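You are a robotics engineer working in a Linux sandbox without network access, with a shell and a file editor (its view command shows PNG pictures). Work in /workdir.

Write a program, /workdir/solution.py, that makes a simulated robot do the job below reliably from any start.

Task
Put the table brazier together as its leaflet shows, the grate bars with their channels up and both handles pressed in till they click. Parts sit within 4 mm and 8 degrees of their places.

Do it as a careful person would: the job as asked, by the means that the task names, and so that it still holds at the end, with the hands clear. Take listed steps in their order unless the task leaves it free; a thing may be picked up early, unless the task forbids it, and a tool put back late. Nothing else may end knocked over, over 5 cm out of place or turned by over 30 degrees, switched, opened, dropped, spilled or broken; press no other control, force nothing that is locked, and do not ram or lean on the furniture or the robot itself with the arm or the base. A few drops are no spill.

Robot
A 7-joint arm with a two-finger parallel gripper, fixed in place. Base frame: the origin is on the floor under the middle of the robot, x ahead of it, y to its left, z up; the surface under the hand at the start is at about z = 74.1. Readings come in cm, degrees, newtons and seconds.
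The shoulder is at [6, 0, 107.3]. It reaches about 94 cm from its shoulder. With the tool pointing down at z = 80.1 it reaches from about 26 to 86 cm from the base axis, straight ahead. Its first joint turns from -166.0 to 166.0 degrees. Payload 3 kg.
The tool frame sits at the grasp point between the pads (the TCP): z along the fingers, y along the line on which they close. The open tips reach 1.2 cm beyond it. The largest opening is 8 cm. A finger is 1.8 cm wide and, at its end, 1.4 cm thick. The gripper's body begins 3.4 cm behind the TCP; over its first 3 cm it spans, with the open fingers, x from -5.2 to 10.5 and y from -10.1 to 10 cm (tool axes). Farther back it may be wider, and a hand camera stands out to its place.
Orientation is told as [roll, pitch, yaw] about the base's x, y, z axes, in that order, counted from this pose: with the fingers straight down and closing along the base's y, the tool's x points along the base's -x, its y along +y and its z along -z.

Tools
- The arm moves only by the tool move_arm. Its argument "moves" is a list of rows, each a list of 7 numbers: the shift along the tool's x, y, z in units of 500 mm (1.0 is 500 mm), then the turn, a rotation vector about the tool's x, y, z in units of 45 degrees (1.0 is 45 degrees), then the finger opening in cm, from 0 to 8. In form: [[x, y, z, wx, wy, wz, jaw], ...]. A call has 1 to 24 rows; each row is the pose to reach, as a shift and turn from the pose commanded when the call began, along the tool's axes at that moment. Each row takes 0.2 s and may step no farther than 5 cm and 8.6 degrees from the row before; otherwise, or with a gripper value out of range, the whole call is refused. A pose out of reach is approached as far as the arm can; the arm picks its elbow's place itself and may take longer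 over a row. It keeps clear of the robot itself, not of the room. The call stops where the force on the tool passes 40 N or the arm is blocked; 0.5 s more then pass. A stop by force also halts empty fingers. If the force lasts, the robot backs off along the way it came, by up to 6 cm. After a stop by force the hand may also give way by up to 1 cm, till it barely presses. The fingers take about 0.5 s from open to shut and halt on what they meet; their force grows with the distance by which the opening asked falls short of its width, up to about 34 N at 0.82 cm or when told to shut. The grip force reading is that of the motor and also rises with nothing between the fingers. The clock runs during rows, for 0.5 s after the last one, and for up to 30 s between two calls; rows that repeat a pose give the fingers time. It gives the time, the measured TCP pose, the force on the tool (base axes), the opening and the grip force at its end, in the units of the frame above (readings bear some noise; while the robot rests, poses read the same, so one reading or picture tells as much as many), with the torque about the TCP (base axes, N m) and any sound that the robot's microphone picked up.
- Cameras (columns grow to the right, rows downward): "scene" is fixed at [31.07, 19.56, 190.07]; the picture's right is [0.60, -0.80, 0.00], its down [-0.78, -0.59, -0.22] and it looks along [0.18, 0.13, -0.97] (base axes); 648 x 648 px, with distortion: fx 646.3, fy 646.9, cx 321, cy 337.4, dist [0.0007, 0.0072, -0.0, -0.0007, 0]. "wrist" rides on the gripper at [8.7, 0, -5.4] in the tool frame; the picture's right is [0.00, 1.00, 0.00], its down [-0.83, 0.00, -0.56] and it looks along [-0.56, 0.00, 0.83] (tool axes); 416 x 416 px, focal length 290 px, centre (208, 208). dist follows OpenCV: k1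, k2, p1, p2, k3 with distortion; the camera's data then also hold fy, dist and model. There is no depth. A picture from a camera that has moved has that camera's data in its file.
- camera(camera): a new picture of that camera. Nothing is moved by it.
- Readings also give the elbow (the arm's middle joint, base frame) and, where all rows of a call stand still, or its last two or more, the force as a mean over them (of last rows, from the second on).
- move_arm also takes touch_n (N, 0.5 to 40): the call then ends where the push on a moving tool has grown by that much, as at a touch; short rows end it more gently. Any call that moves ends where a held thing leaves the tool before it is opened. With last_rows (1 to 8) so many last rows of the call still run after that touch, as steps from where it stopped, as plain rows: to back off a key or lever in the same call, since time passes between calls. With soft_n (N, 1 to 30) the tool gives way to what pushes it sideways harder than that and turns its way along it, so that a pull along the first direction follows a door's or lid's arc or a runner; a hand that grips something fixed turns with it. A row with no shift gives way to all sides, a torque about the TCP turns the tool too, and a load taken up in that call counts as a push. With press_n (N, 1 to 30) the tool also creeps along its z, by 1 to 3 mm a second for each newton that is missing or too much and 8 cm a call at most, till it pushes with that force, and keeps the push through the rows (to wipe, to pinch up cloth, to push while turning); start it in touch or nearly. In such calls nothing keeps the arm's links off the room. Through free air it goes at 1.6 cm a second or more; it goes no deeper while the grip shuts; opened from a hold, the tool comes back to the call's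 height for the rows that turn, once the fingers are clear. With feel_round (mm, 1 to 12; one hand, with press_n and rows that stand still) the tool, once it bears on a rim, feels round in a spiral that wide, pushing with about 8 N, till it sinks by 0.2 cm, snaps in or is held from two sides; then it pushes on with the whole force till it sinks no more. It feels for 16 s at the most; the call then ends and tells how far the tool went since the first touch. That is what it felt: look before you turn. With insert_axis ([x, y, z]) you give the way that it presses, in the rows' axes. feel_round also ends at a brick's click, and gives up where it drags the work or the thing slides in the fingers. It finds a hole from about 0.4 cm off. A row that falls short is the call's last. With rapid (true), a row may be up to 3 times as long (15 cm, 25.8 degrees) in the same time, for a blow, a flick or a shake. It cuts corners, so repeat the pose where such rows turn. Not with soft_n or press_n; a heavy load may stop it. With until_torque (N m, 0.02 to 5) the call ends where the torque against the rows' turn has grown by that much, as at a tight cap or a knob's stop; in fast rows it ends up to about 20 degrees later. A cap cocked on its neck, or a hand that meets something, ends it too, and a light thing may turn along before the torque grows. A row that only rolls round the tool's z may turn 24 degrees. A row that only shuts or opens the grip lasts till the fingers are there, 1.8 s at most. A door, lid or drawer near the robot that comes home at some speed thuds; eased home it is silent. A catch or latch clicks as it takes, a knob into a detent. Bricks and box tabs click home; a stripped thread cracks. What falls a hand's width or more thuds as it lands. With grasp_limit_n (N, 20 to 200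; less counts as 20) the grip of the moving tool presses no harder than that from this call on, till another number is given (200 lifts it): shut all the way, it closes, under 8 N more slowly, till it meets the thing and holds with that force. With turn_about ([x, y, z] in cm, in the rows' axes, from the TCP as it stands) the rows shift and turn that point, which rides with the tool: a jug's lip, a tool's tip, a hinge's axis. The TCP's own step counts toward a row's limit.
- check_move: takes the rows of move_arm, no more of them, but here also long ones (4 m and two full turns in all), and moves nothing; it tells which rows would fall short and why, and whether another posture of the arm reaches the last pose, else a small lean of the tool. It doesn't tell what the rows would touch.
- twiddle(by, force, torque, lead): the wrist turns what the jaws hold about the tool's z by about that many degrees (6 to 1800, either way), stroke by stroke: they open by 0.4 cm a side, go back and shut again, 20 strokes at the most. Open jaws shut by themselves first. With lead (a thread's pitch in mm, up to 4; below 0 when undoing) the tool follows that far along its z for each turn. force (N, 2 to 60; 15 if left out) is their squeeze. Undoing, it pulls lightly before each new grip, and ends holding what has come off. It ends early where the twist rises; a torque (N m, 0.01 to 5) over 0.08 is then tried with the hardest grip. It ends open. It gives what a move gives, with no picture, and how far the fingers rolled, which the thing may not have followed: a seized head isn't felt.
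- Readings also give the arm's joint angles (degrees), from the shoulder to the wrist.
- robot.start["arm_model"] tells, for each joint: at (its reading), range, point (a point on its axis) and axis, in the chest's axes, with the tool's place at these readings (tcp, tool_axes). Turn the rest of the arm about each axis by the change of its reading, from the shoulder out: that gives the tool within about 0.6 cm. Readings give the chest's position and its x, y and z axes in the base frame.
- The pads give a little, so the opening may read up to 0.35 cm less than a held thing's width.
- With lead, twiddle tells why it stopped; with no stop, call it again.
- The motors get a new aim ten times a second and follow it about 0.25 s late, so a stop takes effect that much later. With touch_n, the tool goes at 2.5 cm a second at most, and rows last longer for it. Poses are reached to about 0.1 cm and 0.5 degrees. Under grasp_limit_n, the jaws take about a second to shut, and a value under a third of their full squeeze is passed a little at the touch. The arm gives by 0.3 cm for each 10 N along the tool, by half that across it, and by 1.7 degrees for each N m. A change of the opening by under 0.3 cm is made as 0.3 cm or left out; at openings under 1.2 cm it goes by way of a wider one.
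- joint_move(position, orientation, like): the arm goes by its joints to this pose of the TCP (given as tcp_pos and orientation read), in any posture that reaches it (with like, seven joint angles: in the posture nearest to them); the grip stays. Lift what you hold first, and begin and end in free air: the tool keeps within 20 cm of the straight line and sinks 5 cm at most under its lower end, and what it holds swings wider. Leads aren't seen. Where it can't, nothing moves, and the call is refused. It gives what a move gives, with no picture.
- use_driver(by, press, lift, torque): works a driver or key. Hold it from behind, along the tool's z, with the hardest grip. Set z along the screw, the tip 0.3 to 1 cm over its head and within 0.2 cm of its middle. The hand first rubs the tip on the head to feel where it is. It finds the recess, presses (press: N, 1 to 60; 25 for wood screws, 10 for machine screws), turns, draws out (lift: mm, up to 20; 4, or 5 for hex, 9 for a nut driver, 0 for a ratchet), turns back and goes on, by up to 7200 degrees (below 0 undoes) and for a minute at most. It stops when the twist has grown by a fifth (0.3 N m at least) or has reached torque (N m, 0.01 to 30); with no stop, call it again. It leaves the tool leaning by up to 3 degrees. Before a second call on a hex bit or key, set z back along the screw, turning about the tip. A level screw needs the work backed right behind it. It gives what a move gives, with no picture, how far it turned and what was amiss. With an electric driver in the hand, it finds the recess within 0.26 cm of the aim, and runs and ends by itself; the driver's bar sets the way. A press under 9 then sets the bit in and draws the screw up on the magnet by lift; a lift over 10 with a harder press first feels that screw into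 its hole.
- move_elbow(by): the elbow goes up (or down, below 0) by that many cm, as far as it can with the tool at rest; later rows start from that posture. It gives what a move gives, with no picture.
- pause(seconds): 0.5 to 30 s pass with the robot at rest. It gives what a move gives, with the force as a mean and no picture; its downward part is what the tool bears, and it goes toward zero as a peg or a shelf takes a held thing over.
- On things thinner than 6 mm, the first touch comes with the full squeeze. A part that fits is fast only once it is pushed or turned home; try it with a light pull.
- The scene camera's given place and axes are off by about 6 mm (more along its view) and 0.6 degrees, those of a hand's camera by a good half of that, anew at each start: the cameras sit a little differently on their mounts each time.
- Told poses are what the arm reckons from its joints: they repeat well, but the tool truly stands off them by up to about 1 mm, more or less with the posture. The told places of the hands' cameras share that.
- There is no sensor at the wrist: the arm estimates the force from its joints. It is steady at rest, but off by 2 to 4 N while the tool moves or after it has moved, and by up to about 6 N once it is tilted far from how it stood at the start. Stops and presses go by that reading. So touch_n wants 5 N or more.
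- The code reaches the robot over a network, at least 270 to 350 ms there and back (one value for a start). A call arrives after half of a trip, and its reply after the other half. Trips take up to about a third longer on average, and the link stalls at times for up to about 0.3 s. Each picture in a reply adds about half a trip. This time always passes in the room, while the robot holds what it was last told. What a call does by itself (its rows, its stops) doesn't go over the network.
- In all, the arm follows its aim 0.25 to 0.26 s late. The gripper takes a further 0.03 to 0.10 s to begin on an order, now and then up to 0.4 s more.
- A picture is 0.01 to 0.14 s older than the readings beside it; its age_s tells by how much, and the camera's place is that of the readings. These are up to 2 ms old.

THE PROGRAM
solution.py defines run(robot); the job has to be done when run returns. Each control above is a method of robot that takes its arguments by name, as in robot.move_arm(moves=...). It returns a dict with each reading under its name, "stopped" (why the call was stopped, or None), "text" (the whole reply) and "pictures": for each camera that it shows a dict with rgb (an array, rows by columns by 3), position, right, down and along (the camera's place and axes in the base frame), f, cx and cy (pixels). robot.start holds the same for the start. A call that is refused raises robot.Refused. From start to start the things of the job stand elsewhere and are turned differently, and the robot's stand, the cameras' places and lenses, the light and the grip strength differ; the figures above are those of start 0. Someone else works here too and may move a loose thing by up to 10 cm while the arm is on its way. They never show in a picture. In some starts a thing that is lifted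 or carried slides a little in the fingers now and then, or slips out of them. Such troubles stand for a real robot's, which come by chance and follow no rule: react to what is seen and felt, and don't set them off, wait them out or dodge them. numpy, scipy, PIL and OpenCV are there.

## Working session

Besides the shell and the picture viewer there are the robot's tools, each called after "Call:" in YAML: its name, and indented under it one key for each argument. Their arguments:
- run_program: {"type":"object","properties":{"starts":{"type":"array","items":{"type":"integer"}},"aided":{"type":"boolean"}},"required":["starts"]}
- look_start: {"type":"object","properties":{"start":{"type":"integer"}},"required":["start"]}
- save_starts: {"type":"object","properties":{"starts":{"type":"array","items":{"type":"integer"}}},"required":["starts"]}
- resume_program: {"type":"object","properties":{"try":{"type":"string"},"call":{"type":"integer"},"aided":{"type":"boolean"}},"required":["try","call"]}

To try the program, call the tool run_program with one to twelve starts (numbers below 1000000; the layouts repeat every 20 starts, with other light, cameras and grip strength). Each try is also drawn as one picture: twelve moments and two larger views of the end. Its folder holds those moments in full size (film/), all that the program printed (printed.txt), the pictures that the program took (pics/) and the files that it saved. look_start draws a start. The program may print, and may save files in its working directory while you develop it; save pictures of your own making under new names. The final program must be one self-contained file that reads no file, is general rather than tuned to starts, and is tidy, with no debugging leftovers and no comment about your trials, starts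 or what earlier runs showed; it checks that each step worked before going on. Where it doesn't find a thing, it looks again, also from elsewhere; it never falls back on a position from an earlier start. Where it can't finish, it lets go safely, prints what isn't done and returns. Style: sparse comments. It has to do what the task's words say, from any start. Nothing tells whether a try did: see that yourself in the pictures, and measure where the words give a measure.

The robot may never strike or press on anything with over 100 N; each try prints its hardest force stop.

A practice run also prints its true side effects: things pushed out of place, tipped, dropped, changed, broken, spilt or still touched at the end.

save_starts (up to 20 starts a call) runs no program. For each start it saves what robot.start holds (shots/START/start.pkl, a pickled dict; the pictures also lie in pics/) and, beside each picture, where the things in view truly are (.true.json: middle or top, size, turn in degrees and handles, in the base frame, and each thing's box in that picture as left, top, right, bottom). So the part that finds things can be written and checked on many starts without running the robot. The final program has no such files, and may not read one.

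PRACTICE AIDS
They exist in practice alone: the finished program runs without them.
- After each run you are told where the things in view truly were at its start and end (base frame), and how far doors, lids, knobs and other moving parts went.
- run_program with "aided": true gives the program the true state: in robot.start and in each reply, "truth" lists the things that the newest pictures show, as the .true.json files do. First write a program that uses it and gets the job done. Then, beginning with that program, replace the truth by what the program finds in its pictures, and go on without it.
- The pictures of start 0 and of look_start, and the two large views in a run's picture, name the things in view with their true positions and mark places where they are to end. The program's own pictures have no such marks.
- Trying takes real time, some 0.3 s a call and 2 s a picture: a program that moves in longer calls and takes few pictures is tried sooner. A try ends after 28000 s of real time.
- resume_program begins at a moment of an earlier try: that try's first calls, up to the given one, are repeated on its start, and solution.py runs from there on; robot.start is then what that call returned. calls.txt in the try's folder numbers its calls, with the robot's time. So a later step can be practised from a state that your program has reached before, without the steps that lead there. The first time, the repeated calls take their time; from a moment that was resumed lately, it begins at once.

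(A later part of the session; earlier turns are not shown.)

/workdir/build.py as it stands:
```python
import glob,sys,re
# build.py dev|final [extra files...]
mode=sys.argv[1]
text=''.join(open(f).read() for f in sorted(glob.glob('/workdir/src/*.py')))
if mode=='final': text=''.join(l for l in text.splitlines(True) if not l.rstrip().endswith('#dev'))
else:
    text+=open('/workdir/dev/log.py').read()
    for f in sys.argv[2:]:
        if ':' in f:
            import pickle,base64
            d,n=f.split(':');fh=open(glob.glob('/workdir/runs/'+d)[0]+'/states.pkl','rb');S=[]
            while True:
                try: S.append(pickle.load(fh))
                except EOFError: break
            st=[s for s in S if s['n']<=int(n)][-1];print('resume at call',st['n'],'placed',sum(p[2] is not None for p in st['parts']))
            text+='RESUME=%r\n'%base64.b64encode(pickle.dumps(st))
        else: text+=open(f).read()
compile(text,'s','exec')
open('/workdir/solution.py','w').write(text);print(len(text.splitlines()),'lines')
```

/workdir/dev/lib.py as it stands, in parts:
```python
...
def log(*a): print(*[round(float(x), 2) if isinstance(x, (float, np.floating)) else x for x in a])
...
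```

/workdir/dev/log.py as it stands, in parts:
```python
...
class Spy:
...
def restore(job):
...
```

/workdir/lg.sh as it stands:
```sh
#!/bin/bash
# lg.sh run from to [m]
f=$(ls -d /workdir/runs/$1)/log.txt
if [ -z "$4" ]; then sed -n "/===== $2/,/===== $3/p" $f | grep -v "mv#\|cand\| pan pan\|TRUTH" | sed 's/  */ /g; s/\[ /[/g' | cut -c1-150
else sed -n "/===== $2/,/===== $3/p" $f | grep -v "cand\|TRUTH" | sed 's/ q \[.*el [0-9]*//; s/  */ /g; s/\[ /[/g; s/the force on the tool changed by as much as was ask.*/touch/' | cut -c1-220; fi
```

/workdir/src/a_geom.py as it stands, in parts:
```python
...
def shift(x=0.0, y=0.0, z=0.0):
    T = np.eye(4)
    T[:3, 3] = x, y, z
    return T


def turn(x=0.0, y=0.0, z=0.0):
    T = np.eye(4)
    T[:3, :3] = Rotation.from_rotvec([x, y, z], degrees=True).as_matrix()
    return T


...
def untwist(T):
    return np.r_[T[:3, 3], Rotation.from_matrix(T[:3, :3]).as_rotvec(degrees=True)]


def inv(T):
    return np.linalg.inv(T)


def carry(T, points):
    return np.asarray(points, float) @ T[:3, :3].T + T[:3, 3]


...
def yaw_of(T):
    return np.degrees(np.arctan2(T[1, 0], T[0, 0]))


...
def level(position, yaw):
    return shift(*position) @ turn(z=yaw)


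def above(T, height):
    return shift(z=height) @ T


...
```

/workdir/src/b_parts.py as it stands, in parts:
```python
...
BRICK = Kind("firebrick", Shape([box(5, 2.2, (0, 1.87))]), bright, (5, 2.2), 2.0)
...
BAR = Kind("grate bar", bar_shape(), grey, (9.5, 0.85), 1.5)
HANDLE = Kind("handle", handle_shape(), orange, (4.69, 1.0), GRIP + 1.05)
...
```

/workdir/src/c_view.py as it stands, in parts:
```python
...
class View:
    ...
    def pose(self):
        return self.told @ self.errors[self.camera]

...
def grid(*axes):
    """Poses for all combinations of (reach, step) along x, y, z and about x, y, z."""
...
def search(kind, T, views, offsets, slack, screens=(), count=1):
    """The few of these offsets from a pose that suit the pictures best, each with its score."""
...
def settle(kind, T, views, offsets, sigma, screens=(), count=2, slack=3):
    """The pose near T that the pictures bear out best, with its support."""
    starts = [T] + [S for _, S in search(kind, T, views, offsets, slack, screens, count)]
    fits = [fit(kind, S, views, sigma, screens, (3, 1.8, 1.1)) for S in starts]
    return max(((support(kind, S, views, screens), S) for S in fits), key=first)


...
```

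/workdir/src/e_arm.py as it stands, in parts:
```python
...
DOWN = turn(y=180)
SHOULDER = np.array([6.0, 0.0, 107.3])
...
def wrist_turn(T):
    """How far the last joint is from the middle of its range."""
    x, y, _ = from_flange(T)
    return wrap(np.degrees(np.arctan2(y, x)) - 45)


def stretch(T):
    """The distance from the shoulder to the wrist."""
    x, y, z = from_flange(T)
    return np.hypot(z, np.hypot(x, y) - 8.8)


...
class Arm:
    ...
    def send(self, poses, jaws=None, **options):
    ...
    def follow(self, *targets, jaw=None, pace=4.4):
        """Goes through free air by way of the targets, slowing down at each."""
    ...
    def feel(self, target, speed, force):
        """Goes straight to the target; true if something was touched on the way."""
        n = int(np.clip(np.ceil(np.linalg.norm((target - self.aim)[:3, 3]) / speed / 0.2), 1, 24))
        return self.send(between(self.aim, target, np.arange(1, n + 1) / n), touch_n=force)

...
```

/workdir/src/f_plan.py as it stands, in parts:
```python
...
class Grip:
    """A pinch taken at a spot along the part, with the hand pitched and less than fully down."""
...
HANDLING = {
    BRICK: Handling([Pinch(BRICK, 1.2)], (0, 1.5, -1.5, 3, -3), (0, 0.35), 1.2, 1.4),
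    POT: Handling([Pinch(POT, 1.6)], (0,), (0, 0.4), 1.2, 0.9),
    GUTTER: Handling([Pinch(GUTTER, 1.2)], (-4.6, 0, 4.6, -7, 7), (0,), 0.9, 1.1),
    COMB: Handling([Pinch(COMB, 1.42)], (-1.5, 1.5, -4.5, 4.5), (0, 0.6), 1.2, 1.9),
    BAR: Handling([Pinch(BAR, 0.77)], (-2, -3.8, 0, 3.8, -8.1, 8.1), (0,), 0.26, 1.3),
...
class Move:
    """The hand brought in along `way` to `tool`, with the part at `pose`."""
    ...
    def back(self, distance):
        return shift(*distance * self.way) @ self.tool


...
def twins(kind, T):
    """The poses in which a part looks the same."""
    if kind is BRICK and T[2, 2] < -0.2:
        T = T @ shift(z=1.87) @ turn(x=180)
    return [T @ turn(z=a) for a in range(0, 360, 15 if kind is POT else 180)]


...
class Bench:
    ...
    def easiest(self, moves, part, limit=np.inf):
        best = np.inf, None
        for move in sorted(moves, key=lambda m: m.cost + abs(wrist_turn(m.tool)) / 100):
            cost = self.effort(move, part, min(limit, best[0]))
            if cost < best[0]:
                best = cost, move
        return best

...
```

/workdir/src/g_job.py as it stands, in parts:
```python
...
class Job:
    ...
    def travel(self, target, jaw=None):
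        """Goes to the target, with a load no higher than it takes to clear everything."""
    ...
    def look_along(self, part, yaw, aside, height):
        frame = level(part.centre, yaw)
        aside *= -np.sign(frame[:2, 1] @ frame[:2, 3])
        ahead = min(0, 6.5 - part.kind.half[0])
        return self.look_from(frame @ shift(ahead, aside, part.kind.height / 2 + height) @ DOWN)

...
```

```bash
cd /workdir && python3 sm.py '017*' q; ./lg.sh 017_start25 "grease pot" gutter m | tail -12
```

```text
017_start25 (end pot #120) | [pot] #120 the pan is not where it was
017_start40 (end pot #123) | [pot] #123 the pan is not where it was
017_start41 (end bar 9 #328) | [brick 3] #80 slide -0.1,-0.1,3; [pot] #118 slide -0.0,-0.3,-0; #126 off [-0.1, 0.1, -0.0, -0.0] unseen; [bar 9] #328 no grate bar is to be had
017_start43 (end brick 4 #128) | [brick 4] #104 the fingers did not get round the firebrick; #107 the firebrick is not where it was; #107 survey; #128 no firebrick is to be had
017_start46 (end pot #121) | [pot] #121 the pan is not where it was
017_start48 (end handle 2 #405) | [pot] #130 off [-0.1, -0.0, 0.0, 0.0] unseen; [gutter] #143 high 0.98; [bar 8] #326 slide 0.1,-0.4,0; [handle 1] #376 snap; [handle 2] #401 snap
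017_start7 (end bar 5 #313) | [brick 4] #99 slide 0.1,-0.3,-4; [pot] #120 pan 0.1,0.3,0.7; #123 high 0.6; #129 pan 0.1,-0.1,-1.0; [gutter] #139 pan 0.6,0.4,3.0; #142 high 1.05; #144 pan -0.5,1.1,-0.2; [comb 2] #185 high 0.73; #190 high 0.89; [bar 4] #259 the fingers did not get round the grate bar; [bar 5] #286 the fingers did not get round the grate bar; #295 the fingers did not get round the grate bar; #304 the fingers did not get round the grate bar; #313 the fingers did not get round the grate bar
('hold', 'comb') 12 [0.72 0.74 0.8 ]; ('hold', 'firebrick') 29 [0.58 0.66 0.8 ]; ('hold', 'grate bar') 25 [0.42 0.52 0.78]; ('hold', 'grease pot') 12 [0.   0.   0.68]; ('hold', 'gutter') 5 [0.76 0.76 0.79]; ('hold', 'handle') 4 [0.75 0.75 0.79]; ('pan', 'pan') 131 [0.24 0.42 0.5 ]; ('refit', 'comb') 18 [0.47 0.55 0.68]; ('refit', 'firebrick') 84 [0.23 0.64 0.82]; ('refit', 'grate bar') 73 [0.49 0.52 0.6 ]; ('refit', 'grease pot') 15 [0.  0.  0.7]; ('refit', 'gutter') 9 [0.59 0.6  0.69]; ('refit', 'handle') 6 [0.55 0.55 0.62];  mv#112 t223.3 n6 [43.13 -21.3 80.49] [-8. -23.6 28.7] miss [0.01 -0.03 0.06 0.05 -0.16 0.13] F [0.2 0.2 1.3] M [0.09 0.12 -0.12] jaw 5.0 5.02 0.0 
 mv#113 t225.1 n4 [43.18 -21.46 79.06] [-8. -23.6 28.8] miss [0.01 -0.01 -0. 0.01 -0.17 0.04] F [0.3 -1.7 2.8] M [0.16 0.19 0.1 ] jaw 5.0 5.02 0.1 
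 mv#114 t227.1 n6 [43.29 -21.71 76.95] [-8. -23.6 28.8] miss [0.03 -0.02 0.02 0.01 -0.17 0.04] F [0.6 -1.4 2.6] M [0.03 0.21 0.01] jaw 5.0 5.02 0.0 {'touch_n': 7} 
 mv#115 t229.0 n2 [43.28 -21.68 76.99] [-8.1 -23.1 28.9] miss [-0.01 0.02 -0.03 0.06 0.4 -0.14] F [-0.3 -1.8 2.1] M [0.07 0.11 0. ] jaw 0.0 3.69 27.0 
 mv#116 t231.0 n6 [43.3 -21.71 80.02] [-8.1 -23.1 28.9] miss [-0.02 -0.03 -0.04 0.03 0.2 -0.07] F [1.7 -1.4 0.5] M [0.32 0.15 -0.02] jaw 0.0 3.69 26.9 
put [0. -0. -0. -0. -0. 180.] [1.42 0.39] 44.4 129.02
 mv#117 t236.4 n22 [58.35 4.09 86.42] [2.6 0.4 179.9] miss [0.04 -0.03 -0.06 0.24 0.08 0.14] F [-0.3 0.3 0.7] M [-0.04 -0.05 0.09] jaw 0.0 3.69 26.5 
 #118 hold grease pot moved [0.02 0. 0.01 -0.02 1.2 -0. ] support 0.68
 mv#119 t239.5 n9 [58.41 4.04 80.69] [-0.1 -0.9 179.9] miss [0.03 -0. -0.04 0.13 -0.02 0.13] F [-0.6 -1.3 0.7] M [0.15 -0.13 -0.08] jaw 0.0 3.69 26.4 
 #120 hold grease pot moved [0. 0. 0. -0. 0. -0.] support 0.0
 #120 pan pan moved [0. 0. 0. 0. -0. -0.] support 0.29 err [0.06 0.02 -0.08] tilt 0.01 0
MISHAP the pan is not where it was
```

```bash
cd /workdir && ./lg.sh 017_start7 "grease pot" "comb 1" m | sed 's/ miss \[[^]]*\]//' | sed -n '12,60p'; python3 show.py 017_start7 120 129 139 144 257 284
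```

```text
 mv#114 t234.2 n6 [42.49 -9.4 79.03] [0.1 -6.2 52. ] F [1.3 -0.7 3. ] M [-0.07 0.12 0.09] jaw 5.0 4.97 0.1 {'touch_n': 7} 
 mv#115 t235.7 n2 [42.49 -9.41 79.04] [0.1 -6.1 52. ] F [1.3 -0.8 2.9] M [-0.09 0.14 0.08] jaw 0.0 3.64 28.3 
 mv#116 t237.5 n5 [42.54 -9.35 82.01] [0.1 -6.2 52. ] F [1. -0.3 -1.1] M [-0.05 -0.09 0.12] jaw 0.0 3.64 28.8 
put [0. 0. 0. -0. 0. -0.] [1.9 0.37] 36.46 -56.2
 mv#117 t240.8 n12 [50.49 13.78 88.04] [0.3 -6.2 6.5] F [0.4 -3.1 -0.9] M [0.36 -0.06 0.03] jaw 0.0 3.64 28.5 
 #118 hold grease pot moved [-0.01 -0. 0.09 -0.01 0.2 -0. ] support 0.79
 mv#119 t243.1 n4 [50.47 13.8 82.21] [0.3 -6.3 6.1] F [1.2 -0.9 0.2] M [0.07 0.06 -0.06] jaw 0.0 3.64 29.1 
 #120 hold grease pot moved [-0.01 -0. 0.02 -0.01 -0.22 -0. ] support 0.72
 #120 pan pan moved [0.05 0.27 -0. 0. 0. 0.67] support 0.48 err [-0.02 0.17 -0.06] tilt 0.01 0
 mv#121 t244.9 n1 [50.84 13.69 81.58] [0. -5.8 7.2] F [-0.1 -0.7 0.4] M [0.06 -0.1 -0.05] jaw 0.0 3.64 29.5 
 mv#122 t245.9 n1 [50.83 13.63 81.29] [0. -5.8 7.1] F [0.9 -1.5 0.4] M [0.07 0.04 0.05] jaw 0.0 3.64 29.1 
 mv#123 t247.8 n6 [50.81 13.68 80.63] [0. -5.8 7.1] F [0.2 -1.8 2.4] M [0.04 -0.05 0. ] jaw 0.0 3.64 28.8 {'touch_n': 6} stopped in row 5: touch
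seated 0.6 [0.2 -1.8 2.4]
 mv#124 t255.2 n3 [50.59 13.6 80.16] [0. -6.7 7.7] F [0.1 -0.6 8.1] M [0.16 0.08 0. ] jaw 0.0 3.64 28.8 {'press_n': 8, 'feel_round': 2, 'insert_axis': [0.10105629718294648, -8.6736
seated 0.13 [0.09 -0.56 8.06] wriggled
 mv#125 t256.2 n1 [50.57 13.61 80.16] [0. -6.8 7.7] F [1. -1.2 0.3] M [0.17 0.07 -0.01] jaw 0.0 3.64 29.0 
 mv#126 t257.4 n2 [50.57 13.6 80.16] [0. -6.7 7.7] F [1. -1.2 0.2] M [0.18 0.06 0.02] jaw 4.2 4.23 0.2 
 mv#127 t259.7 n7 [50.54 13.6 82.74] [0. -6.7 7.7] F [0.5 -1. -1. ] M [0.13 0.03 0.08] jaw 4.2 4.23 0.2 
 mv#128 t261.4 n4 [50.76 13.68 86.12] [0.1 -0.2 7.7] F [1.5 -2.1 -2.4] M [0.15 0.13 0.01] jaw 8.0 8.01 0.0 
 #129 pan pan moved [0.08 -0.13 0. -0. -0. -1.01] support 0.43 err [0.06 0.04 -0.06] tilt 0.01 0
 #129 refit grease pot moved [-0.17 -0.03 0.04 -0.12 -0.08 0.95] support 0.79
placed grease pot True [-0.03 -0.09 0.04 -0.12 -0.08 1.96]
===== gutter
plan 1.91 [0. 0.] [-4.6 0.6 -0. ]
 lean 0.05 wrist 34.22 24.83 2.8 [0.42 1.7 ]
 mv#130 t267.9 n22 [32.77 7.37 87.98] [-0.1 -0.1 95.7] F [0.7 -1.8 0. ] M [0.19 0.08 0.03] jaw 8.0 8.01 0.1 {'out of reach, approached as far as the arm can': "row 20 (row 20: the a
 #131 refit gutter moved [0.08 0.07 0.01 0.9 0.08 -0.09] support 0.66 err [0.06 -0.01 -0.07] tilt 0.25 0
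 lean 0.12 wrist 34.36 24.85 2.8 [0.4 1.7]
 mv#132 t270.9 n8 [36.63 8.99 81.47] [0.3 -0.2 95.7] F [1.2 -0.6 -0.3] M [0.03 0.16 0. ] jaw 4.0 3.99 0.0 {'out of reach, approached as far as the arm can': "row 7 (row 7: the arm w
 #133 refit gutter moved [0. 0.05 -0.11 -0.42 0.35 0.04] support 0.59 err [0.07 0.04 -0.18] tilt 0.51 0
 lean 0.47 wrist 34.75 24.93 2.8 [0.25 1.55]
 mv#134 t273.6 n4 [36.73 9.06 79.47] [0.1 0. 96. ] F [1.2 -1.3 1.4] M [0.23 0.15 0.06] jaw 2.8 2.8 0.0 
 mv#135 t275.4 n5 [36.76 9.01 77.61] [-0.1 -0.7 96. ] F [0.5 -1.9 0.8] M [0.24 0.06 -0.02] jaw 2.8 2.8 0.1 {'touch_n': 7} 
 mv#136 t276.9 n2 [36.75 9.01 77.61] [-0.1 -0.7 95.5] F [0.6 -1.7 1.1] M [0.17 0.05 -0.02] jaw 0.0 2.38 28.7 
 mv#137 t279.6 n5 [36.65 8.96 80.65] [0. -0.5 95.5] F [0.2 -1.7 -2.4] M [0.01 0.05 -0.12] jaw 0.0 2.38 29.5 
put [0. -0. -0. 0. 0. 180.] [0.17 3.24] 37.2 39.8
 mv#138 t280.8 n10 [36.66 9. 80.7 ] [0. -0.6 95.5] F [0.5 -1.7 -2.7] M [0. 0.09 -0.12] jaw 0.0 2.38 28.8 {'out of reach, approached as far as the arm can': "row 1 (row 1: the arm w
 #139 hold gutter moved [-0.06 0. 0.14 -0.04 0.37 0.05] support 0.76 err [-0.04 -0.03 -0.04] tilt 0.0 0
 #139 pan pan moved [0.6 0.41 0. -0. 0. 2.99] support 0.34 err [0.68 0.42 -0.06] tilt 0.01 0
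 mv#140 t283.6 n6 [51.99 8.36 86.33] [-0.2 -0.7 99.1] F [-1. -0.8 -1.3] M [0. -0.09 -0.03] jaw 0.0 2.38 28.8 
 mv#141 t284.7 n1 [51.94 8.16 85.86] [0.3 -0.3 99.1] F [-0.1 -0.5 -0.6] M [-0.03 0.04 0.05] jaw 0.0 2.38 28.6 
 mv#142 t286.4 n7 [51.94 8.22 85.5 ] [0.3 -0.4 99.1] F [0.1 -1.1 1.2] M [0.11 -0.02 0.02] jaw 0.0 2.38 29.2 {'touch_n': 6} stopped in row 4: touch
seated 1.05 [0.1 -1.1 1.2]
 mv#143 t288.0 n4 [51.91 8.17 86.57] [-0.1 -0.5 99.1] F [0.4 -0.9 -2.8] M [0.02 0.03 -0.06] jaw 0.0 2.38 29.1 
 #144 hold gutter moved [-0.01 -0. -0. -0. -0.01 -0.09] support 0.79 err [-0.05 -0.01 -0.01] tilt 0.12 0
 #144 pan pan moved [-0.48 1.1 0. -0. 0. -0.17] support 0.5 err [0.06 0.02 -0.06] tilt 0.01 0
 mv#145 t290.6 n4 [52.94 8.85 86.27] [-0.1 -0.5 99.1] F [-0.8 -2. -0.9] M [0.03 -0.1 0. ] jaw 0.0 2.38 29.0 
 mv#146 t291.7 n1 [52.84 8.91 85.85] [-0.1 -0.5 99.1] F [0.1 -1.4 -0.4] M [0. -0.09 0.06] jaw 0.0 2.38 29.0 
 mv#147 t294.2 n7 [52.9 8.91 84.52] [0. -0.8 99.1] F [0.1 -1.1 1.9] M [-0.12 -0.02 0.09] jaw 0.0 2.38 28.9 {'touch_n': 6} stopped in row 7: touch
```

View /workdir/v/a.png

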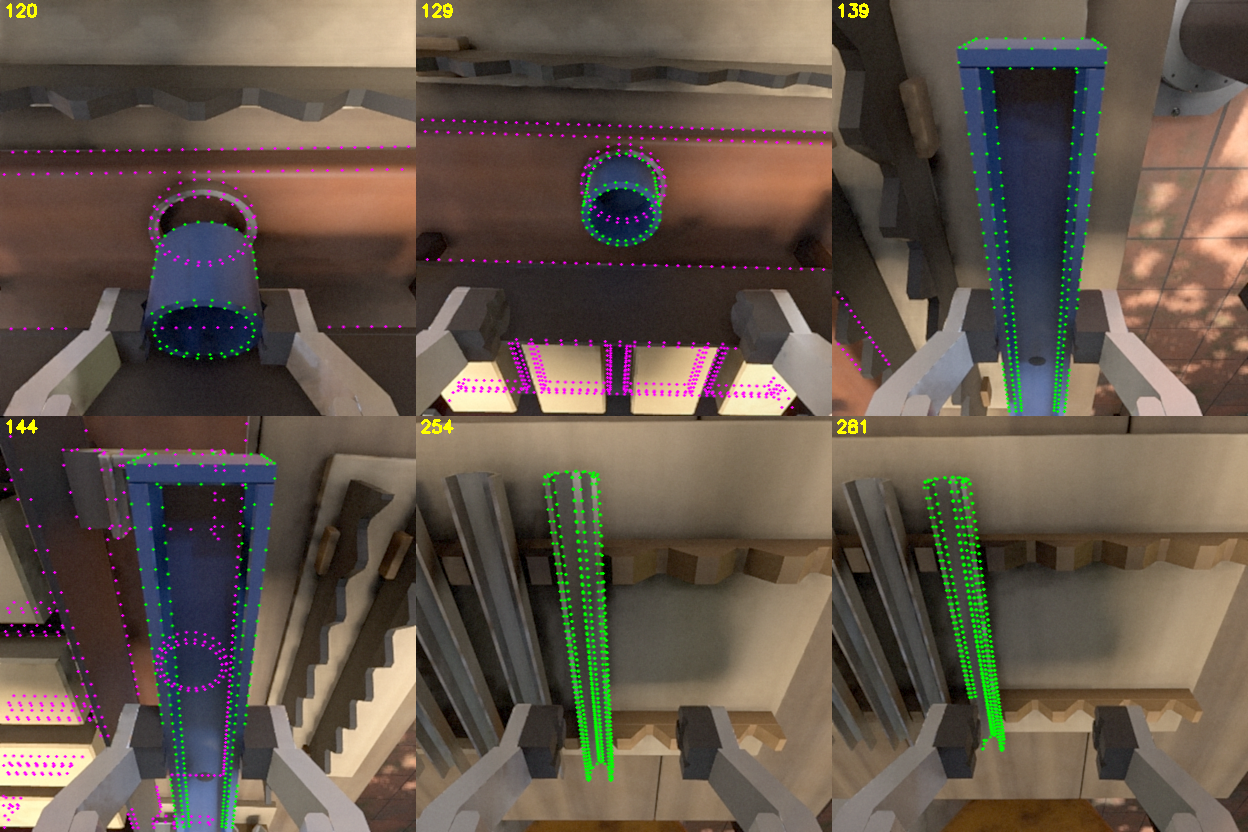

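```bash
cd /workdir && grep "mv#1[23][0-9] \|mv#140 " runs/017_start7/log.txt | sed 's/ miss \[[^]]*\]//; s/  */ /g; s/M \[.*q \[/q [/' | sed -n '8,17p' | cut -c1-420; grep -c "out of reach" runs/01[57]*/log.txt; ./lg.sh 017_start7 "grate bar 5" "xx" m | sed -n '2,13p'
```

```text
 mv#128 t261.4 n4 [50.76 13.68 86.12] [ 0.1 -0.2 7.7] F [ 1.5 -2.1 -2.4] q [ 126 -25 -114 141 -42 35 39] el 134 
 mv#130 t267.9 n22 [32.77 7.37 87.98] [-0.1 -0.1 95.7] F [ 0.7 -1.8 0. ] q [ 61 -39 -64 174 -57 42 -43] el 134 {'out of reach, approached as far as the arm can': "row 20 (row 20: the arm would meet the robot's body; short by 0.7 cm and 0.0 degrees)"}
 mv#132 t270.9 n8 [36.63 8.99 81.47] [ 0.3 -0.2 95.7] F [ 1.2 -0.6 -0.3] q [ 111 -10 -106 167 -41 14 -51] el 138 {'out of reach, approached as far as the arm can': "row 7 (row 7: the arm would meet the robot's body; short by 0.5 cm and 0.0 degrees)"}
 mv#134 t273.6 n4 [36.73 9.06 79.47] [ 0.1 0. 96. ] F [ 1.2 -1.3 1.4] q [ 135 -13 -133 164 -54 12 -41] el 137 
 mv#135 t275.4 n5 [36.76 9.01 77.61] [-0.1 -0.7 96. ] F [ 0.5 -1.9 0.8] q [ 134 -21 -136 160 -73 14 -27] el 135 {'touch_n': 7} 
 mv#136 t276.9 n2 [36.75 9.01 77.61] [-0.1 -0.7 95.5] F [ 0.6 -1.7 1.1] q [ 134 -21 -136 160 -73 14 -27] el 135 
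 mv#137 t279.6 n5 [36.65 8.96 80.65] [ 0. -0.5 95.5] F [ 0.2 -1.7 -2.4] q [ 99 -40 -104 162 -81 38 -26] el 130 
 mv#138 t280.8 n10 [36.66 9. 80.7 ] [ 0. -0.6 95.5] F [ 0.5 -1.7 -2.7] q [ 99 -40 -104 162 -80 38 -26] el 130 {'out of reach, approached as far as the arm can': "row 1 (row 1: the arm would meet the robot's body; short by 0.7 cm and 0.0 degrees)"}
 mv#140 t283.6 n6 [51.99 8.36 86.33] [-0.2 -0.7 99.1] F [-1. -0.8 -1.3] q [ 108 -46 -102 139 -63 51 -47] el 128 
runs/015_start25/log.txt:0
runs/015_start40/log.txt:0
runs/015_start41/log.txt:0
runs/015_start43/log.txt:0
runs/015_start44/log.txt:0
runs/015_start46/log.txt:0
runs/015_start48/log.txt:0
runs/015_start7/log.txt:0
runs/017_start25/log.txt:0
runs/017_start40/log.txt:0
runs/017_start41/log.txt:0
runs/017_start43/log.txt:0
runs/017_start46/log.txt:0
runs/017_start48/log.txt:0
runs/017_start7/log.txt:24
plan 0.02 [0. 0.] [-2. 0.81 -0. ]
 lean 0.21 wrist 6.25 58.65 1.96 [0.06 3.71]
 mv#278 t528.5 n17 [49.77 45.64 86.44] [0.3 0. 95.6] miss [-0. -0.1 -0.02 -0.3 -0. 0.42] F [1.2 -1. 0.1] M [0.08 0.12 0.07] jaw 8.0 8.01 0.1 
 #279 refit grate bar moved [0.06 0.1 0.03 -0.14 0.07 0.13] support 0.52 err [0.02 0.04 -0.1 ] tilt 0.22 0
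 lean 0.14 wrist 6.5 58.67 1.96 [-0.04 3.74]
 mv#280 t530.7 n4 [49.97 45.6 86.19] [0.3 0. 95.6] miss [1.01 3.81 -4.56 -0.3 -0.14 0.55] F [1.4 -1.4 -0.9] M [0.18 0.15 0.07] jaw 4.0 3.99 0.2 {'out of reach, approached as far as the arm can': 'row 1 (row 1: joint 1 at
 #281 refit grate bar moved [0.02 -0.05 0.17 -0.11 0.04 0.01] support 0.52 err [0.04 -0.01 0.07] tilt 0.12 0
 lean 0.1 wrist 6.51 58.6 1.96 [0.01 3.9 ]
 mv#282 t532.6 n4 [50.23 45.55 86.01] [0.3 0. 95.7] miss [1.06 3.51 -5.72 -0.3 -0.1 0.46] F [0.7 -1.4 -0.7] M [0.15 0.11 0.13] jaw 1.96 1.99 0.1 {'out of reach, approached as far as the arm can': 'row 1 (row 1: joint 1 a
 mv#283 t534.1 n20 [50.47 45.48 85.25] [0. -0.3 95.7] miss [1.16 3.28 -6.23 0. -0.4 0.46] F [-0.4 -1. 0.1] M [0.11 0.03 -0.02] jaw 1.96 1.99 0.0 {'touch_n': 7} {'out of reach, approached as far as the arm can': 'row 3 (r
 mv#284 t535.5 n2 [50.46 45.49 85.26] [0. -0.3 95.7] miss [-0.01 0.01 -0.01 -0. -0. -0. ] F [-0.4 -1. 0. ] M [0.1 0.02 -0.02] jaw 0.0 0.0 22.5 
 mv#285 t537.0 n2 [50.46 45.49 85.26] [0. -0.3 95.7] miss [-0.01 0. -0. -0. -0. -0. ] F [-0.4 -1. 0. ] M [0.1 0.03 -0.03] jaw 1.96 1.99 0.1 
```

```bash
cd /workdir && cat > t29.py <<'E'
exec(open('dev/lib.py').read())
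import re
im=np.full((720,1300,3),255,np.uint8)
for k,f in enumerate(sys.argv[1:]):
    E=[]
    for l in open(glob.glob('runs/'+f)[0]+'/log.txt'):
        if 'mv#' in l:
            a=[np.array(x.split(),float) for x in re.findall(r'\[([-\d. e]*)\]',l)]
            T=shift(*a[0]);T[:3,:3]=Rotation.from_euler('xyz',a[1],degrees=True).as_matrix();T=T@DOWN
            E.append((int(re.search(r'#(\d+)',l).group(1)),a[5][2],a[5][1],stretch(T),wrist_turn(T)))
    E=np.array(E);y0=120+240*k
    for v in(-90,0,90): cv2.line(im,(0,int(y0-v*.7)),(1300,int(y0-v*.7)),(200,200,200))
    for j,c in zip((1,2,3,4),((0,0,255),(0,160,0),(255,0,0),(170,170,170))): cv2.polylines(im,[np.c_[E[:,0]*3,y0-E[:,j]*.7].astype(np.int32)],False,c)
cv2.imwrite('v/a.png',im)
E
python3 t29.py 017_start7 017_start48 015_start44
```

```text
(no output)
```

View /workdir/v/a.png

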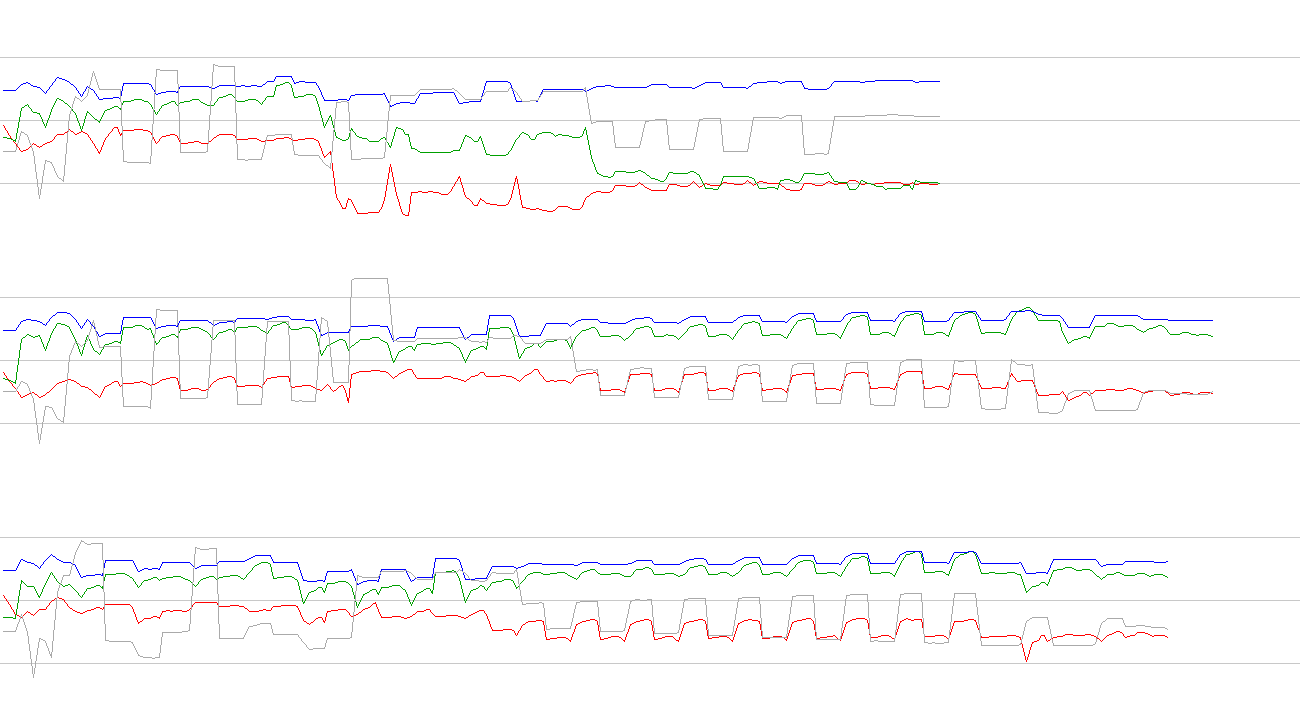

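```bash
cd /workdir && ./lg.sh 017_start43 "firebrick 4" "xx" m | sed 's/ miss \[[^]]*\]//' | head -18;  sed -n '/NOTE survey/,$p' runs/017_start43/log.txt | grep "cand fire"; python3 show.py 017_start43 97 99 107 109 115 117
```

```text
===== firebrick 4
plan 18.54 [0. 0.] [-3. 0.99 -6. ]
 lean 24.71 wrist -9.33 69.21 5.28 [0.4 0.53]
 mv#95 t209.4 n13 [79.92 -13.92 84.09] [0.2 0.5 13. ] F [0.4 -0.5 0.1] M [-0.19 -0.07 -0.12] jaw 8.0 7.98 0.0 
 #96 refit firebrick moved [-0. -0.01 0.03 -0.7 -0.07 -0. ] support 0.84 err [1.03 -19.98 -5.25] tilt 0.49 0
 lean 24.73 wrist -9.3 69.18 5.3 [0.4 0.53]
 mv#97 t211.7 n4 [79.92 -13.88 85.95] [0.2 0.5 13. ] F [-0.7 -0.6 -0.8] M [-0.1 -0.23 -0.07] jaw 8.0 7.98 0.2 
 mv#98 t214.5 n10 [78.47 -20.12 80.01] [24.1 -5.6 12.2] F [2.3 -0.4 -1.5] M [0.13 0.25 0.07] jaw 5.3 5.29 0.0 
 #99 refit firebrick moved [-0.02 0.03 0.07 0.4 -0.09 -0.06] support 0.76 err [1.02 -20. -5.05] tilt 0.23 0
 lean 24.75 wrist -9.3 69.12 5.29 [0.4 0.52]
 mv#100 t216.8 n4 [78.27 -19.47 78.63] [24. -5.6 12.2] F [0.8 0. -1. ] M [0.1 -0.03 -0.18] jaw 5.29 5.29 0.2 
 mv#101 t218.7 n5 [78.06 -18.86 77.01] [24.1 -5.6 11.7] F [0.7 0.1 -1.5] M [0.26 0.19 -0.04] jaw 5.29 5.29 0.1 {'touch_n': 7} 
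 mv#102 t220.3 n2 [78.13 -18.93 77.36] [24.1 -6. 11.6] F [1. -0.6 2. ] M [0.21 0.15 -0.03] jaw 0.0 0.0 16.4 
 mv#103 t222.2 n2 [78.11 -18.92 77.36] [24.2 -5.9 11.7] F [1.2 -0.3 -2.1] M [0.2 0.06 -0.05] jaw 5.29 5.29 0.0 
 mv#104 t224.0 n5 [78.3 -19.85 79.35] [24.1 -5.9 12.1] F [1.3 0.8 -2.6] M [-0.03 0.15 -0.19] jaw 5.29 5.29 0.0 
MISHAP the fingers did not get round the firebrick
plan 18.14 [0. 0.] [-1.5 1.01 -12. ]
 lean 26.78 wrist -8.91 68.6 5.29 [0.4 0.36]
   cand firebrick 0.92 0.77 0.77 [26.5  6.2 -0. ] 0
   cand firebrick 0.74 0.59 0.59 [-24.4   3.7   0. ] 3
   cand firebrick 0.73 0.57 0.57 [-24.6 -14.8  -0.1] 5
   cand firebrick 0.72 0.58 0.58 [-25.8   7.2  -0.2] 5
   cand firebrick 0.72 0.61 0.61 [-24.4 -18.4  -0.1] 3
```

View /workdir/v/a.png

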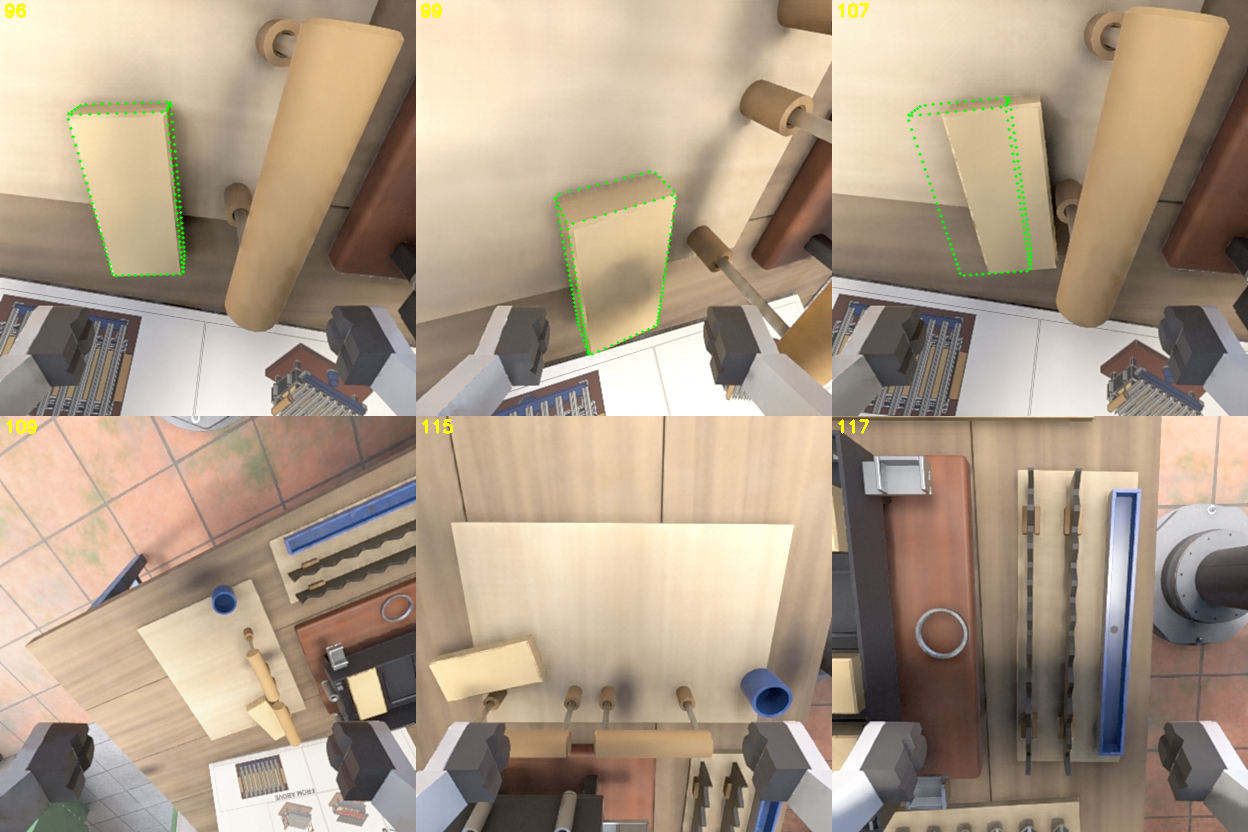

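```bash
cd /workdir && cat > dev/e6.py <<'E'
def run(robot):
    robot = Spy(robot); job = Job(robot); restore(job); b, arm = job.bench, job.arm
    part = [p for p in b.parts if p.kind is BRICK and not p.place][0]
    print("brick", untwist(inv(b.frame) @ part.pose))
    moves = []
    for yaw in range(0, 360, 15):
        for pitch in (0, 10, -10, 20, -20, 30):
            top = carry(part.pose, [0, 0, 2.0]) - 1.5 * b.frame[:3, 1]
            a = np.radians(pitch)
            moves.append(Move(0, part.pose, level(top, yaw) @ shift(z=1.2 * np.cos(a) + .9 * abs(np.sin(a))) @ turn(y=pitch) @ DOWN, 0.5))
    c, m = b.easiest(moves, part); print(c, untwist(m.tool @ DOWN), wrist_turn(m.tool))
    job.travel(m.back(2), 0.5); arm.feel(m.back(-.6), 1.2, 6); print(arm.pose[2, 3] - m.tool[2, 3])
    d = b.frame[:3, :3] @ [4, -4, 0]
    arm.send([arm.aim] * 4 + [shift(*d * t) @ arm.aim for t in np.linspace(0, 1, 16)], press_n=10); print(arm.force)
    arm.aim = arm.pose; arm.follow(above(arm.aim, 3), pace=1)
    part.pose = shift(*d) @ part.pose
    v = job.look_along(part, yaw_of(b.frame) + 90, 0, 9)
    q, T = settle(BRICK, part.pose, [v], grid((5, .25), (5, .25), 0, 0, 0, (12, 3)), [1, 1, .01, .1, .1, 5], count=4)
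    print(q, untwist(inv(b.frame) @ T))
    for h in [p for p in b.parts if p.kind is HANDLE]:
        print("handle", untwist(inv(h.pose) @ settle(HANDLE, h.pose, [v], grid((2, .25), (2, .25)), [1, 1, .01, .1, .1, 5])[1]))
E
python3 build.py dev 017_start43:129 dev/e6.py
```

```text
resume at call 129 placed 3
1478 lines
```

Call:
resume_program:
  try: "017_start43"
  call: 129

```text
start 43: the program ran to its end; ended at 294 s after 7 calls; force stops 0; side effects: none; picture: runs/018_start43/film.png
truly, at the start (base frame, cm): brazier pan middle [71.9, 10.4, 78.2], turned -85.0 degrees; grate bar middle [49.8, 39.0, 76.1], turned 8.0 degrees; grate bar middle [53.2, 39.4, 76.1], turned 8.0 degrees; grate bar middle [56.5, 39.9, 76.1], turned 8.0 degrees; grate bar middle [59.9, 40.4, 76.1], turned 8.0 degrees; grate bar middle [63.3, 40.8, 76.1], turned 8.0 degrees; grate bar middle [66.6, 41.3, 76.1], turned 8.0 degrees; grate bar middle [70.0, 41.8, 76.1], turned 8.0 degrees; grate bar middle [73.4, 42.2, 76.1], turned 8.0 degrees; grate bar middle [76.7, 42.7, 76.1], turned 8.0 degrees; grate comb middle [52.1, 8.6, 75.9], turned -86.0 degrees; grate comb middle [55.9, 8.9, 75.9], turned -86.0 degrees; grease gutter middle [47.7, 8.4, 75.1], turned -86.0 degrees; small firebrick middle [56.9, -30.6, 75.2], turned -166.0 degrees; small firebrick middle [63.9, -23.9, 75.2], turned 4.0 degrees; small firebrick middle [77.2, -29.0, 75.2], turned -161.0 degrees
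truly, at the end (base frame, cm): brazier pan middle [71.9, 10.4, 78.2], turned -85.0 degrees; grate bar middle [49.8, 39.0, 76.1], turned 8.0 degrees; grate bar middle [53.2, 39.4, 76.1], turned 8.0 degrees; grate bar middle [56.5, 39.9, 76.1], turned 8.0 degrees; grate bar middle [59.9, 40.4, 76.1], turned 8.0 degrees; grate bar middle [63.3, 40.8, 76.1], turned 8.0 degrees; grate bar middle [66.6, 41.3, 76.1], turned 8.0 degrees; grate bar middle [70.0, 41.8, 76.1], turned 8.0 degrees; grate bar middle [73.4, 42.2, 76.1], turned 8.0 degrees; grate bar middle [76.7, 42.7, 76.1], turned 8.0 degrees; grate comb middle [52.1, 8.6, 75.9], turned -86.0 degrees; grate comb middle [55.9, 8.9, 75.9], turned -86.0 degrees; grease gutter middle [47.7, 8.4, 75.1], turned -86.0 degrees; small firebrick middle [73.5, 19.9, 80.2], turned -85.0 degrees; small firebrick middle [74.9, 1.4, 80.2], turned -85.0 degrees; small firebrick middle [73.9, 13.6, 80.2], turned 95.0 degrees
brick [ 26.47   6.18   0.86   0.07   0.07 103.46]
2.9584249713191553 [ 78.76 -15.63  77.53  15.69 -15.69  89.  ] 63.868352830299045
0.08020699994615654
[ 6.2  1.7 12.6]
0.8441806167387813 [ 30.19   2.48   0.86   0.08   0.04 103.18]
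handle [-0.44 -0.71  0.    0.   -0.    0.04]
handle [-0.08  0.02  0.   -0.03 -0.02  0.14]
```

```bash
cd /workdir && cat > dev/e7.py <<'E'
def run(robot):
    robot = Spy(robot); job = Job(robot); restore(job); b, arm = job.bench, job.arm
    part = [p for p in b.parts if p.kind is BAR and not p.place][0]
    print("bar", untwist(inv(b.frame) @ part.pose))
    T = min(twins(BAR, part.pose), key=lambda T: abs(wrist_turn(T @ DOWN)))
    toward = T[:3, 1] * np.sign(T[:3, 1] @ (SHOULDER - T[:3, 3]))
    tool = shift(*toward * 14) @ T @ shift(z=-1.2 + 1.2) @ DOWN
    job.travel(above(tool, 3), 0.5); arm.feel(above(tool, -.8), 1.2, 6); print(arm.pose[2, 3] - tool[2, 3])
    d = toward * 4
    arm.send([arm.aim] * 4 + [shift(*d * t) @ arm.aim for t in np.linspace(0, 1, 16)], press_n=14); print(arm.force)
    arm.aim = arm.pose; arm.follow(above(arm.aim, 5), pace=1)
    v = job.look_along(part, yaw_of(T), 4, 8)
    q, S = settle(BAR, part.pose, [v], grid((1, .25), (5, .1), 0, 0, 0, (5, 1)), [1, 1, .01, .1, .1, 5], count=4)
    print(q, untwist(inv(b.frame) @ S))
    for pitch, roll in ((-12, 24), (-20, 16), (-12, 20), (-6, 24), (0, 28)):
        tool = T @ HANDLING[BAR].pinches[0].frame @ turn(x=-roll) @ Grip(HANDLING[BAR].pinches[0], -2, pitch, 0).hand
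        r = robot.check_move(moves=[[*map(float, untwist(inv(arm.aim) @ tool) / [50, 50, 50, 45, 45, 45]), 2.0]])
        print(round(stretch(tool), 1), {k: v for k, v in r.items() if k != "text"}, r["text"][:200])
E
python3 build.py dev 017_start41:328 dev/e7.py
```

```text
resume at call 328 placed 16
1475 lines
```

Call:
resume_program:
  try: "017_start41"
  call: 328

```text
start 41: the program ran to its end; ended at 657 s after 11 calls; force stops 0; side effects: none; picture: runs/019_start41/film.png
truly, at the start (base frame, cm): brazier pan middle [73.6, 15.1, 78.0], turned -94.0 degrees; grate bar middle [55.8, 51.7, 75.9], turned -14.0 degrees; grate bar middle [59.1, 50.9, 75.9], turned -14.0 degrees; grate bar middle [62.4, 50.0, 75.9], turned -14.0 degrees; grate bar middle [65.7, 49.2, 75.9], turned -14.0 degrees; grate bar middle [69.0, 48.4, 75.9], turned -14.0 degrees; grate bar middle [72.3, 47.5, 75.9], turned -14.0 degrees; grate bar middle [75.6, 46.7, 75.9], turned -14.0 degrees; grate bar middle [78.9, 45.9, 75.9], turned -14.0 degrees; grate bar middle [82.2, 45.0, 75.9], turned -14.0 degrees; grate comb middle [55.6, 17.4, 75.7], turned -93.0 degrees; grate comb middle [59.4, 17.2, 75.7], turned -93.0 degrees; grease gutter middle [51.2, 17.7, 74.8], turned -93.0 degrees; small firebrick middle [52.1, -15.3, 74.9], turned -104.0 degrees; small firebrick middle [60.5, -21.6, 74.9], turned -7.0 degrees; small firebrick middle [68.0, -22.5, 74.9], turned -7.0 degrees
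truly, at the end (base frame, cm): brazier pan middle [73.7, 15.1, 78.0], turned -94.0 degrees; grate bar middle [74.2, 3.1, 84.3], turned -95.0 degrees; grate bar middle [74.3, 6.0, 84.3], turned -95.0 degrees; grate bar middle [74.6, 9.1, 84.3], turned -95.0 degrees; grate bar middle [74.7, 12.0, 84.3], turned -95.0 degrees; grate bar middle [75.3, 18.0, 84.3], turned -95.0 degrees; grate bar middle [75.3, 21.0, 84.3], turned -95.0 degrees; grate bar middle [75.6, 24.0, 84.3], turned -95.0 degrees; grate bar middle [78.6, 46.0, 75.9], turned -14.0 degrees; grate comb middle [81.8, 14.5, 82.9], turned -94.0 degrees; grease gutter middle [65.7, 15.6, 81.7], turned -94.0 degrees; grease pot middle [65.7, 15.7, 76.6], turned 123.0 degrees; brazier handle middle [63.0, -11.3, 78.3], turned -97.0 degrees; grate bar rack middle [65.4, 49.3, 74.6], turned -104.0 degrees; comb board middle [57.3, 17.1, 74.0], turned -94.0 degrees; grape press leaflet middle [104.5, 37.8, 86.3], turned -94.0 degrees
bar [-30.5    6.43   2.02  -0.22  -0.6  169.95]
0.25609668053611756
[ 5.3 -3.  15.2]
0.5071578693258773 [-31.23   2.84   1.99  -0.16  -0.59 169.99]
71.7 {'stopped': None, 'every row is in reach': '', 'pictures': {}} every row is in reach
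71.8 {'stopped': None, 'every row is in reach': '', 'pictures': {}} every row is in reach
72.3 {'stopped': None, 'would fall short': 'row 1 (row 1: the arm is stretched; short by 0.7 cm and 1.0 degrees; no clear posture reaches the last pose from here)', 'pictures': {}} would fall short: row 1 (row 1: the arm is stretched; short by 0.7 cm and 1.0 degrees; no clear posture reaches the last pose from here)
72.6 {'stopped': None, 'would fall short': 'row 1 (row 1: the arm is stretched; short by 1.5 cm and 3.0 degrees; no clear posture reaches the last pose from here)', 'pictures': {}} would fall short: row 1 (row 1: the arm is stretched; short by 1.5 cm and 3.0 degrees; no clear posture reaches the last pose from here)
73.2 {'stopped': None, 'would fall short': 'row 1 (row 1: the arm is stretched; short by 2.5 cm and 6.0 degrees; no clear posture reaches the last pose from here)', 'pictures': {}} would fall short: row 1 (row 1: the arm is stretched; short by 2.5 cm and 6.0 degrees; no clear posture reaches the last pose from here)
```

```bash
cd /workdir && ./lg.sh 017_start7 "comb 2" "grate bar 1" | tail -n +5;  ./lg.sh 017_start48 "gutter" "comb 1" m | sed 's/ miss \[[^]]*\]//; s/ M \[[^]]*\]//' | sed -n '2,22p'; python3 show.py 017_start48 138 140 145
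```

```text
 lean 20.0 wrist 26.91 27.92 2.27 [2.11 0.9 ]
 #175 refit comb moved [-0.04 0.09 0. -1.23 0.35 0.13] support 0.57 err [-0.02 0.16 -0.04] tilt 4.95 6
 lean 20.0 wrist 27.4 28.06 2.3 [2.09 0.88]
 #180 hold comb moved [-0.07 -0. 0. 0.02 0.34 0.01] support 0.8 err [-0.07 -0.14 0.01] tilt 20.2 19
put [-0. -0. 0. -0. 0. 180.] [0.83 3.97] 43.45 40.07
 #182 hold comb moved [-0.02 0. -0. -0. 0.31 -0.02] support 0.78 err [-0.03 -0. 0.06] tilt 0.3 1
seated 0.73 [0.3 -2.4 -1.7]
 #187 hold comb moved [-0.1 -0. -0.04 -0. 1.61 -0.01] support 0.8 err [-0.05 -0.04 0.11] tilt 1.57 2
seated 0.89 [1.5 -4.3 -1.2]
seated 0.08 [0.33 -3.36 4.37] wriggled
 #196 refit comb moved [0.13 0.08 0.06 0.51 0.14 0.07] support 0.7 err [-0.07 0.05 -0.03] tilt 0.53 0
placed comb 2 True [0.07 0.07 0.06 0.51 0.14 0.03]
===== grate bar 1
plan 1.92 [0. 0.] [-4.6 0.6 -0. ]
 lean 0.16 wrist 26.93 32.53 2.8 [0.46 1.75]
 mv#131 t273.4 n21 [37.95 16.01 85.21] [-0.4 -0.2 99.3] F [1.2 -1.1 -0.1] jaw 8.0 8.0 0.0 
 #132 refit gutter moved [-0.02 0.03 -0.01 0.51 -0.11 -0.01] support 0.7 err [0. 0.03 0.04] tilt 0.42 0
 lean 0.05 wrist 26.81 32.57 2.8 [0.44 1.74]
 mv#133 t276.6 n8 [41.61 18.11 80.4 ] [0.1 -0.1 98.8] F [0.6 -1.3 -0.3] jaw 4.0 4.02 0.1 
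 #134 refit gutter moved [-0. 0.01 -0.02 -0.07 -0.02 0.02] support 0.61 err [0. 0.05 0.01] tilt 0.34 0
 lean 0.03 wrist 26.82 32.6 2.8 [0.41 1.72]
 mv#135 t279.0 n4 [41.65 18.11 78.78] [0.1 -0.1 98.8] F [-0.1 -2.1 -1.2] jaw 2.8 2.81 0.1 
 mv#136 t280.8 n5 [41.64 18.15 77.22] [0.1 -0.1 98.8] F [1.2 -1.3 -1.8] jaw 2.8 2.81 0.1 {'touch_n': 7} 
 mv#137 t282.3 n2 [41.62 18.15 77.2 ] [0.1 -0.1 98.8] F [0.9 -1.3 -1.6] jaw 0.0 2.38 31.7 
 mv#138 t284.4 n6 [41.64 18.13 80.23] [0.1 0. 98.8] F [0.8 -1.7 -3.6] jaw 0.0 2.38 32.0 
put [-0. -0. 0. 0. -0. 180.] [0.15 3.06] 47.15 30.56
 mv#139 t288.3 n14 [58.42 18.9 86.61] [0.3 -0.3 95.5] F [1.1 -1.8 -2.6] jaw 0.0 2.38 31.8 
 #140 hold gutter moved [-0.02 -0.01 0.04 -0.01 0.15 -0.02] support 0.82 err [-0.05 -0. 0.04] tilt 0.33 0
 #140 pan pan moved [-0.01 0.01 0. 0. -0. 0. ] support 0.55 err [0.07 0.01 0.04] tilt 0.01 0
 mv#141 t290.4 n1 [58.42 18.86 85.85] [0. -0.3 95. ] F [1.1 -2. -3.9] jaw 0.0 2.38 32.0 
 mv#142 t291.4 n1 [58.52 18.95 85.55] [0. -0.2 95.5] F [0.8 -1.9 -3.6] jaw 0.0 2.38 32.4 
 mv#143 t293.2 n7 [58.57 18.97 85.1 ] [-0.1 -0.2 95.5] F [0.2 -0.4 -0.4] jaw 0.0 2.38 32.4 {'touch_n': 6} stopped in row 4: touch
seated 0.98 [0.2 -0.4 -0.4]
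 mv#144 t294.8 n4 [58.33 18.97 86.28] [0. -0.1 95. ] F [1. -0.3 -4.3] jaw 0.0 2.38 31.6 
```

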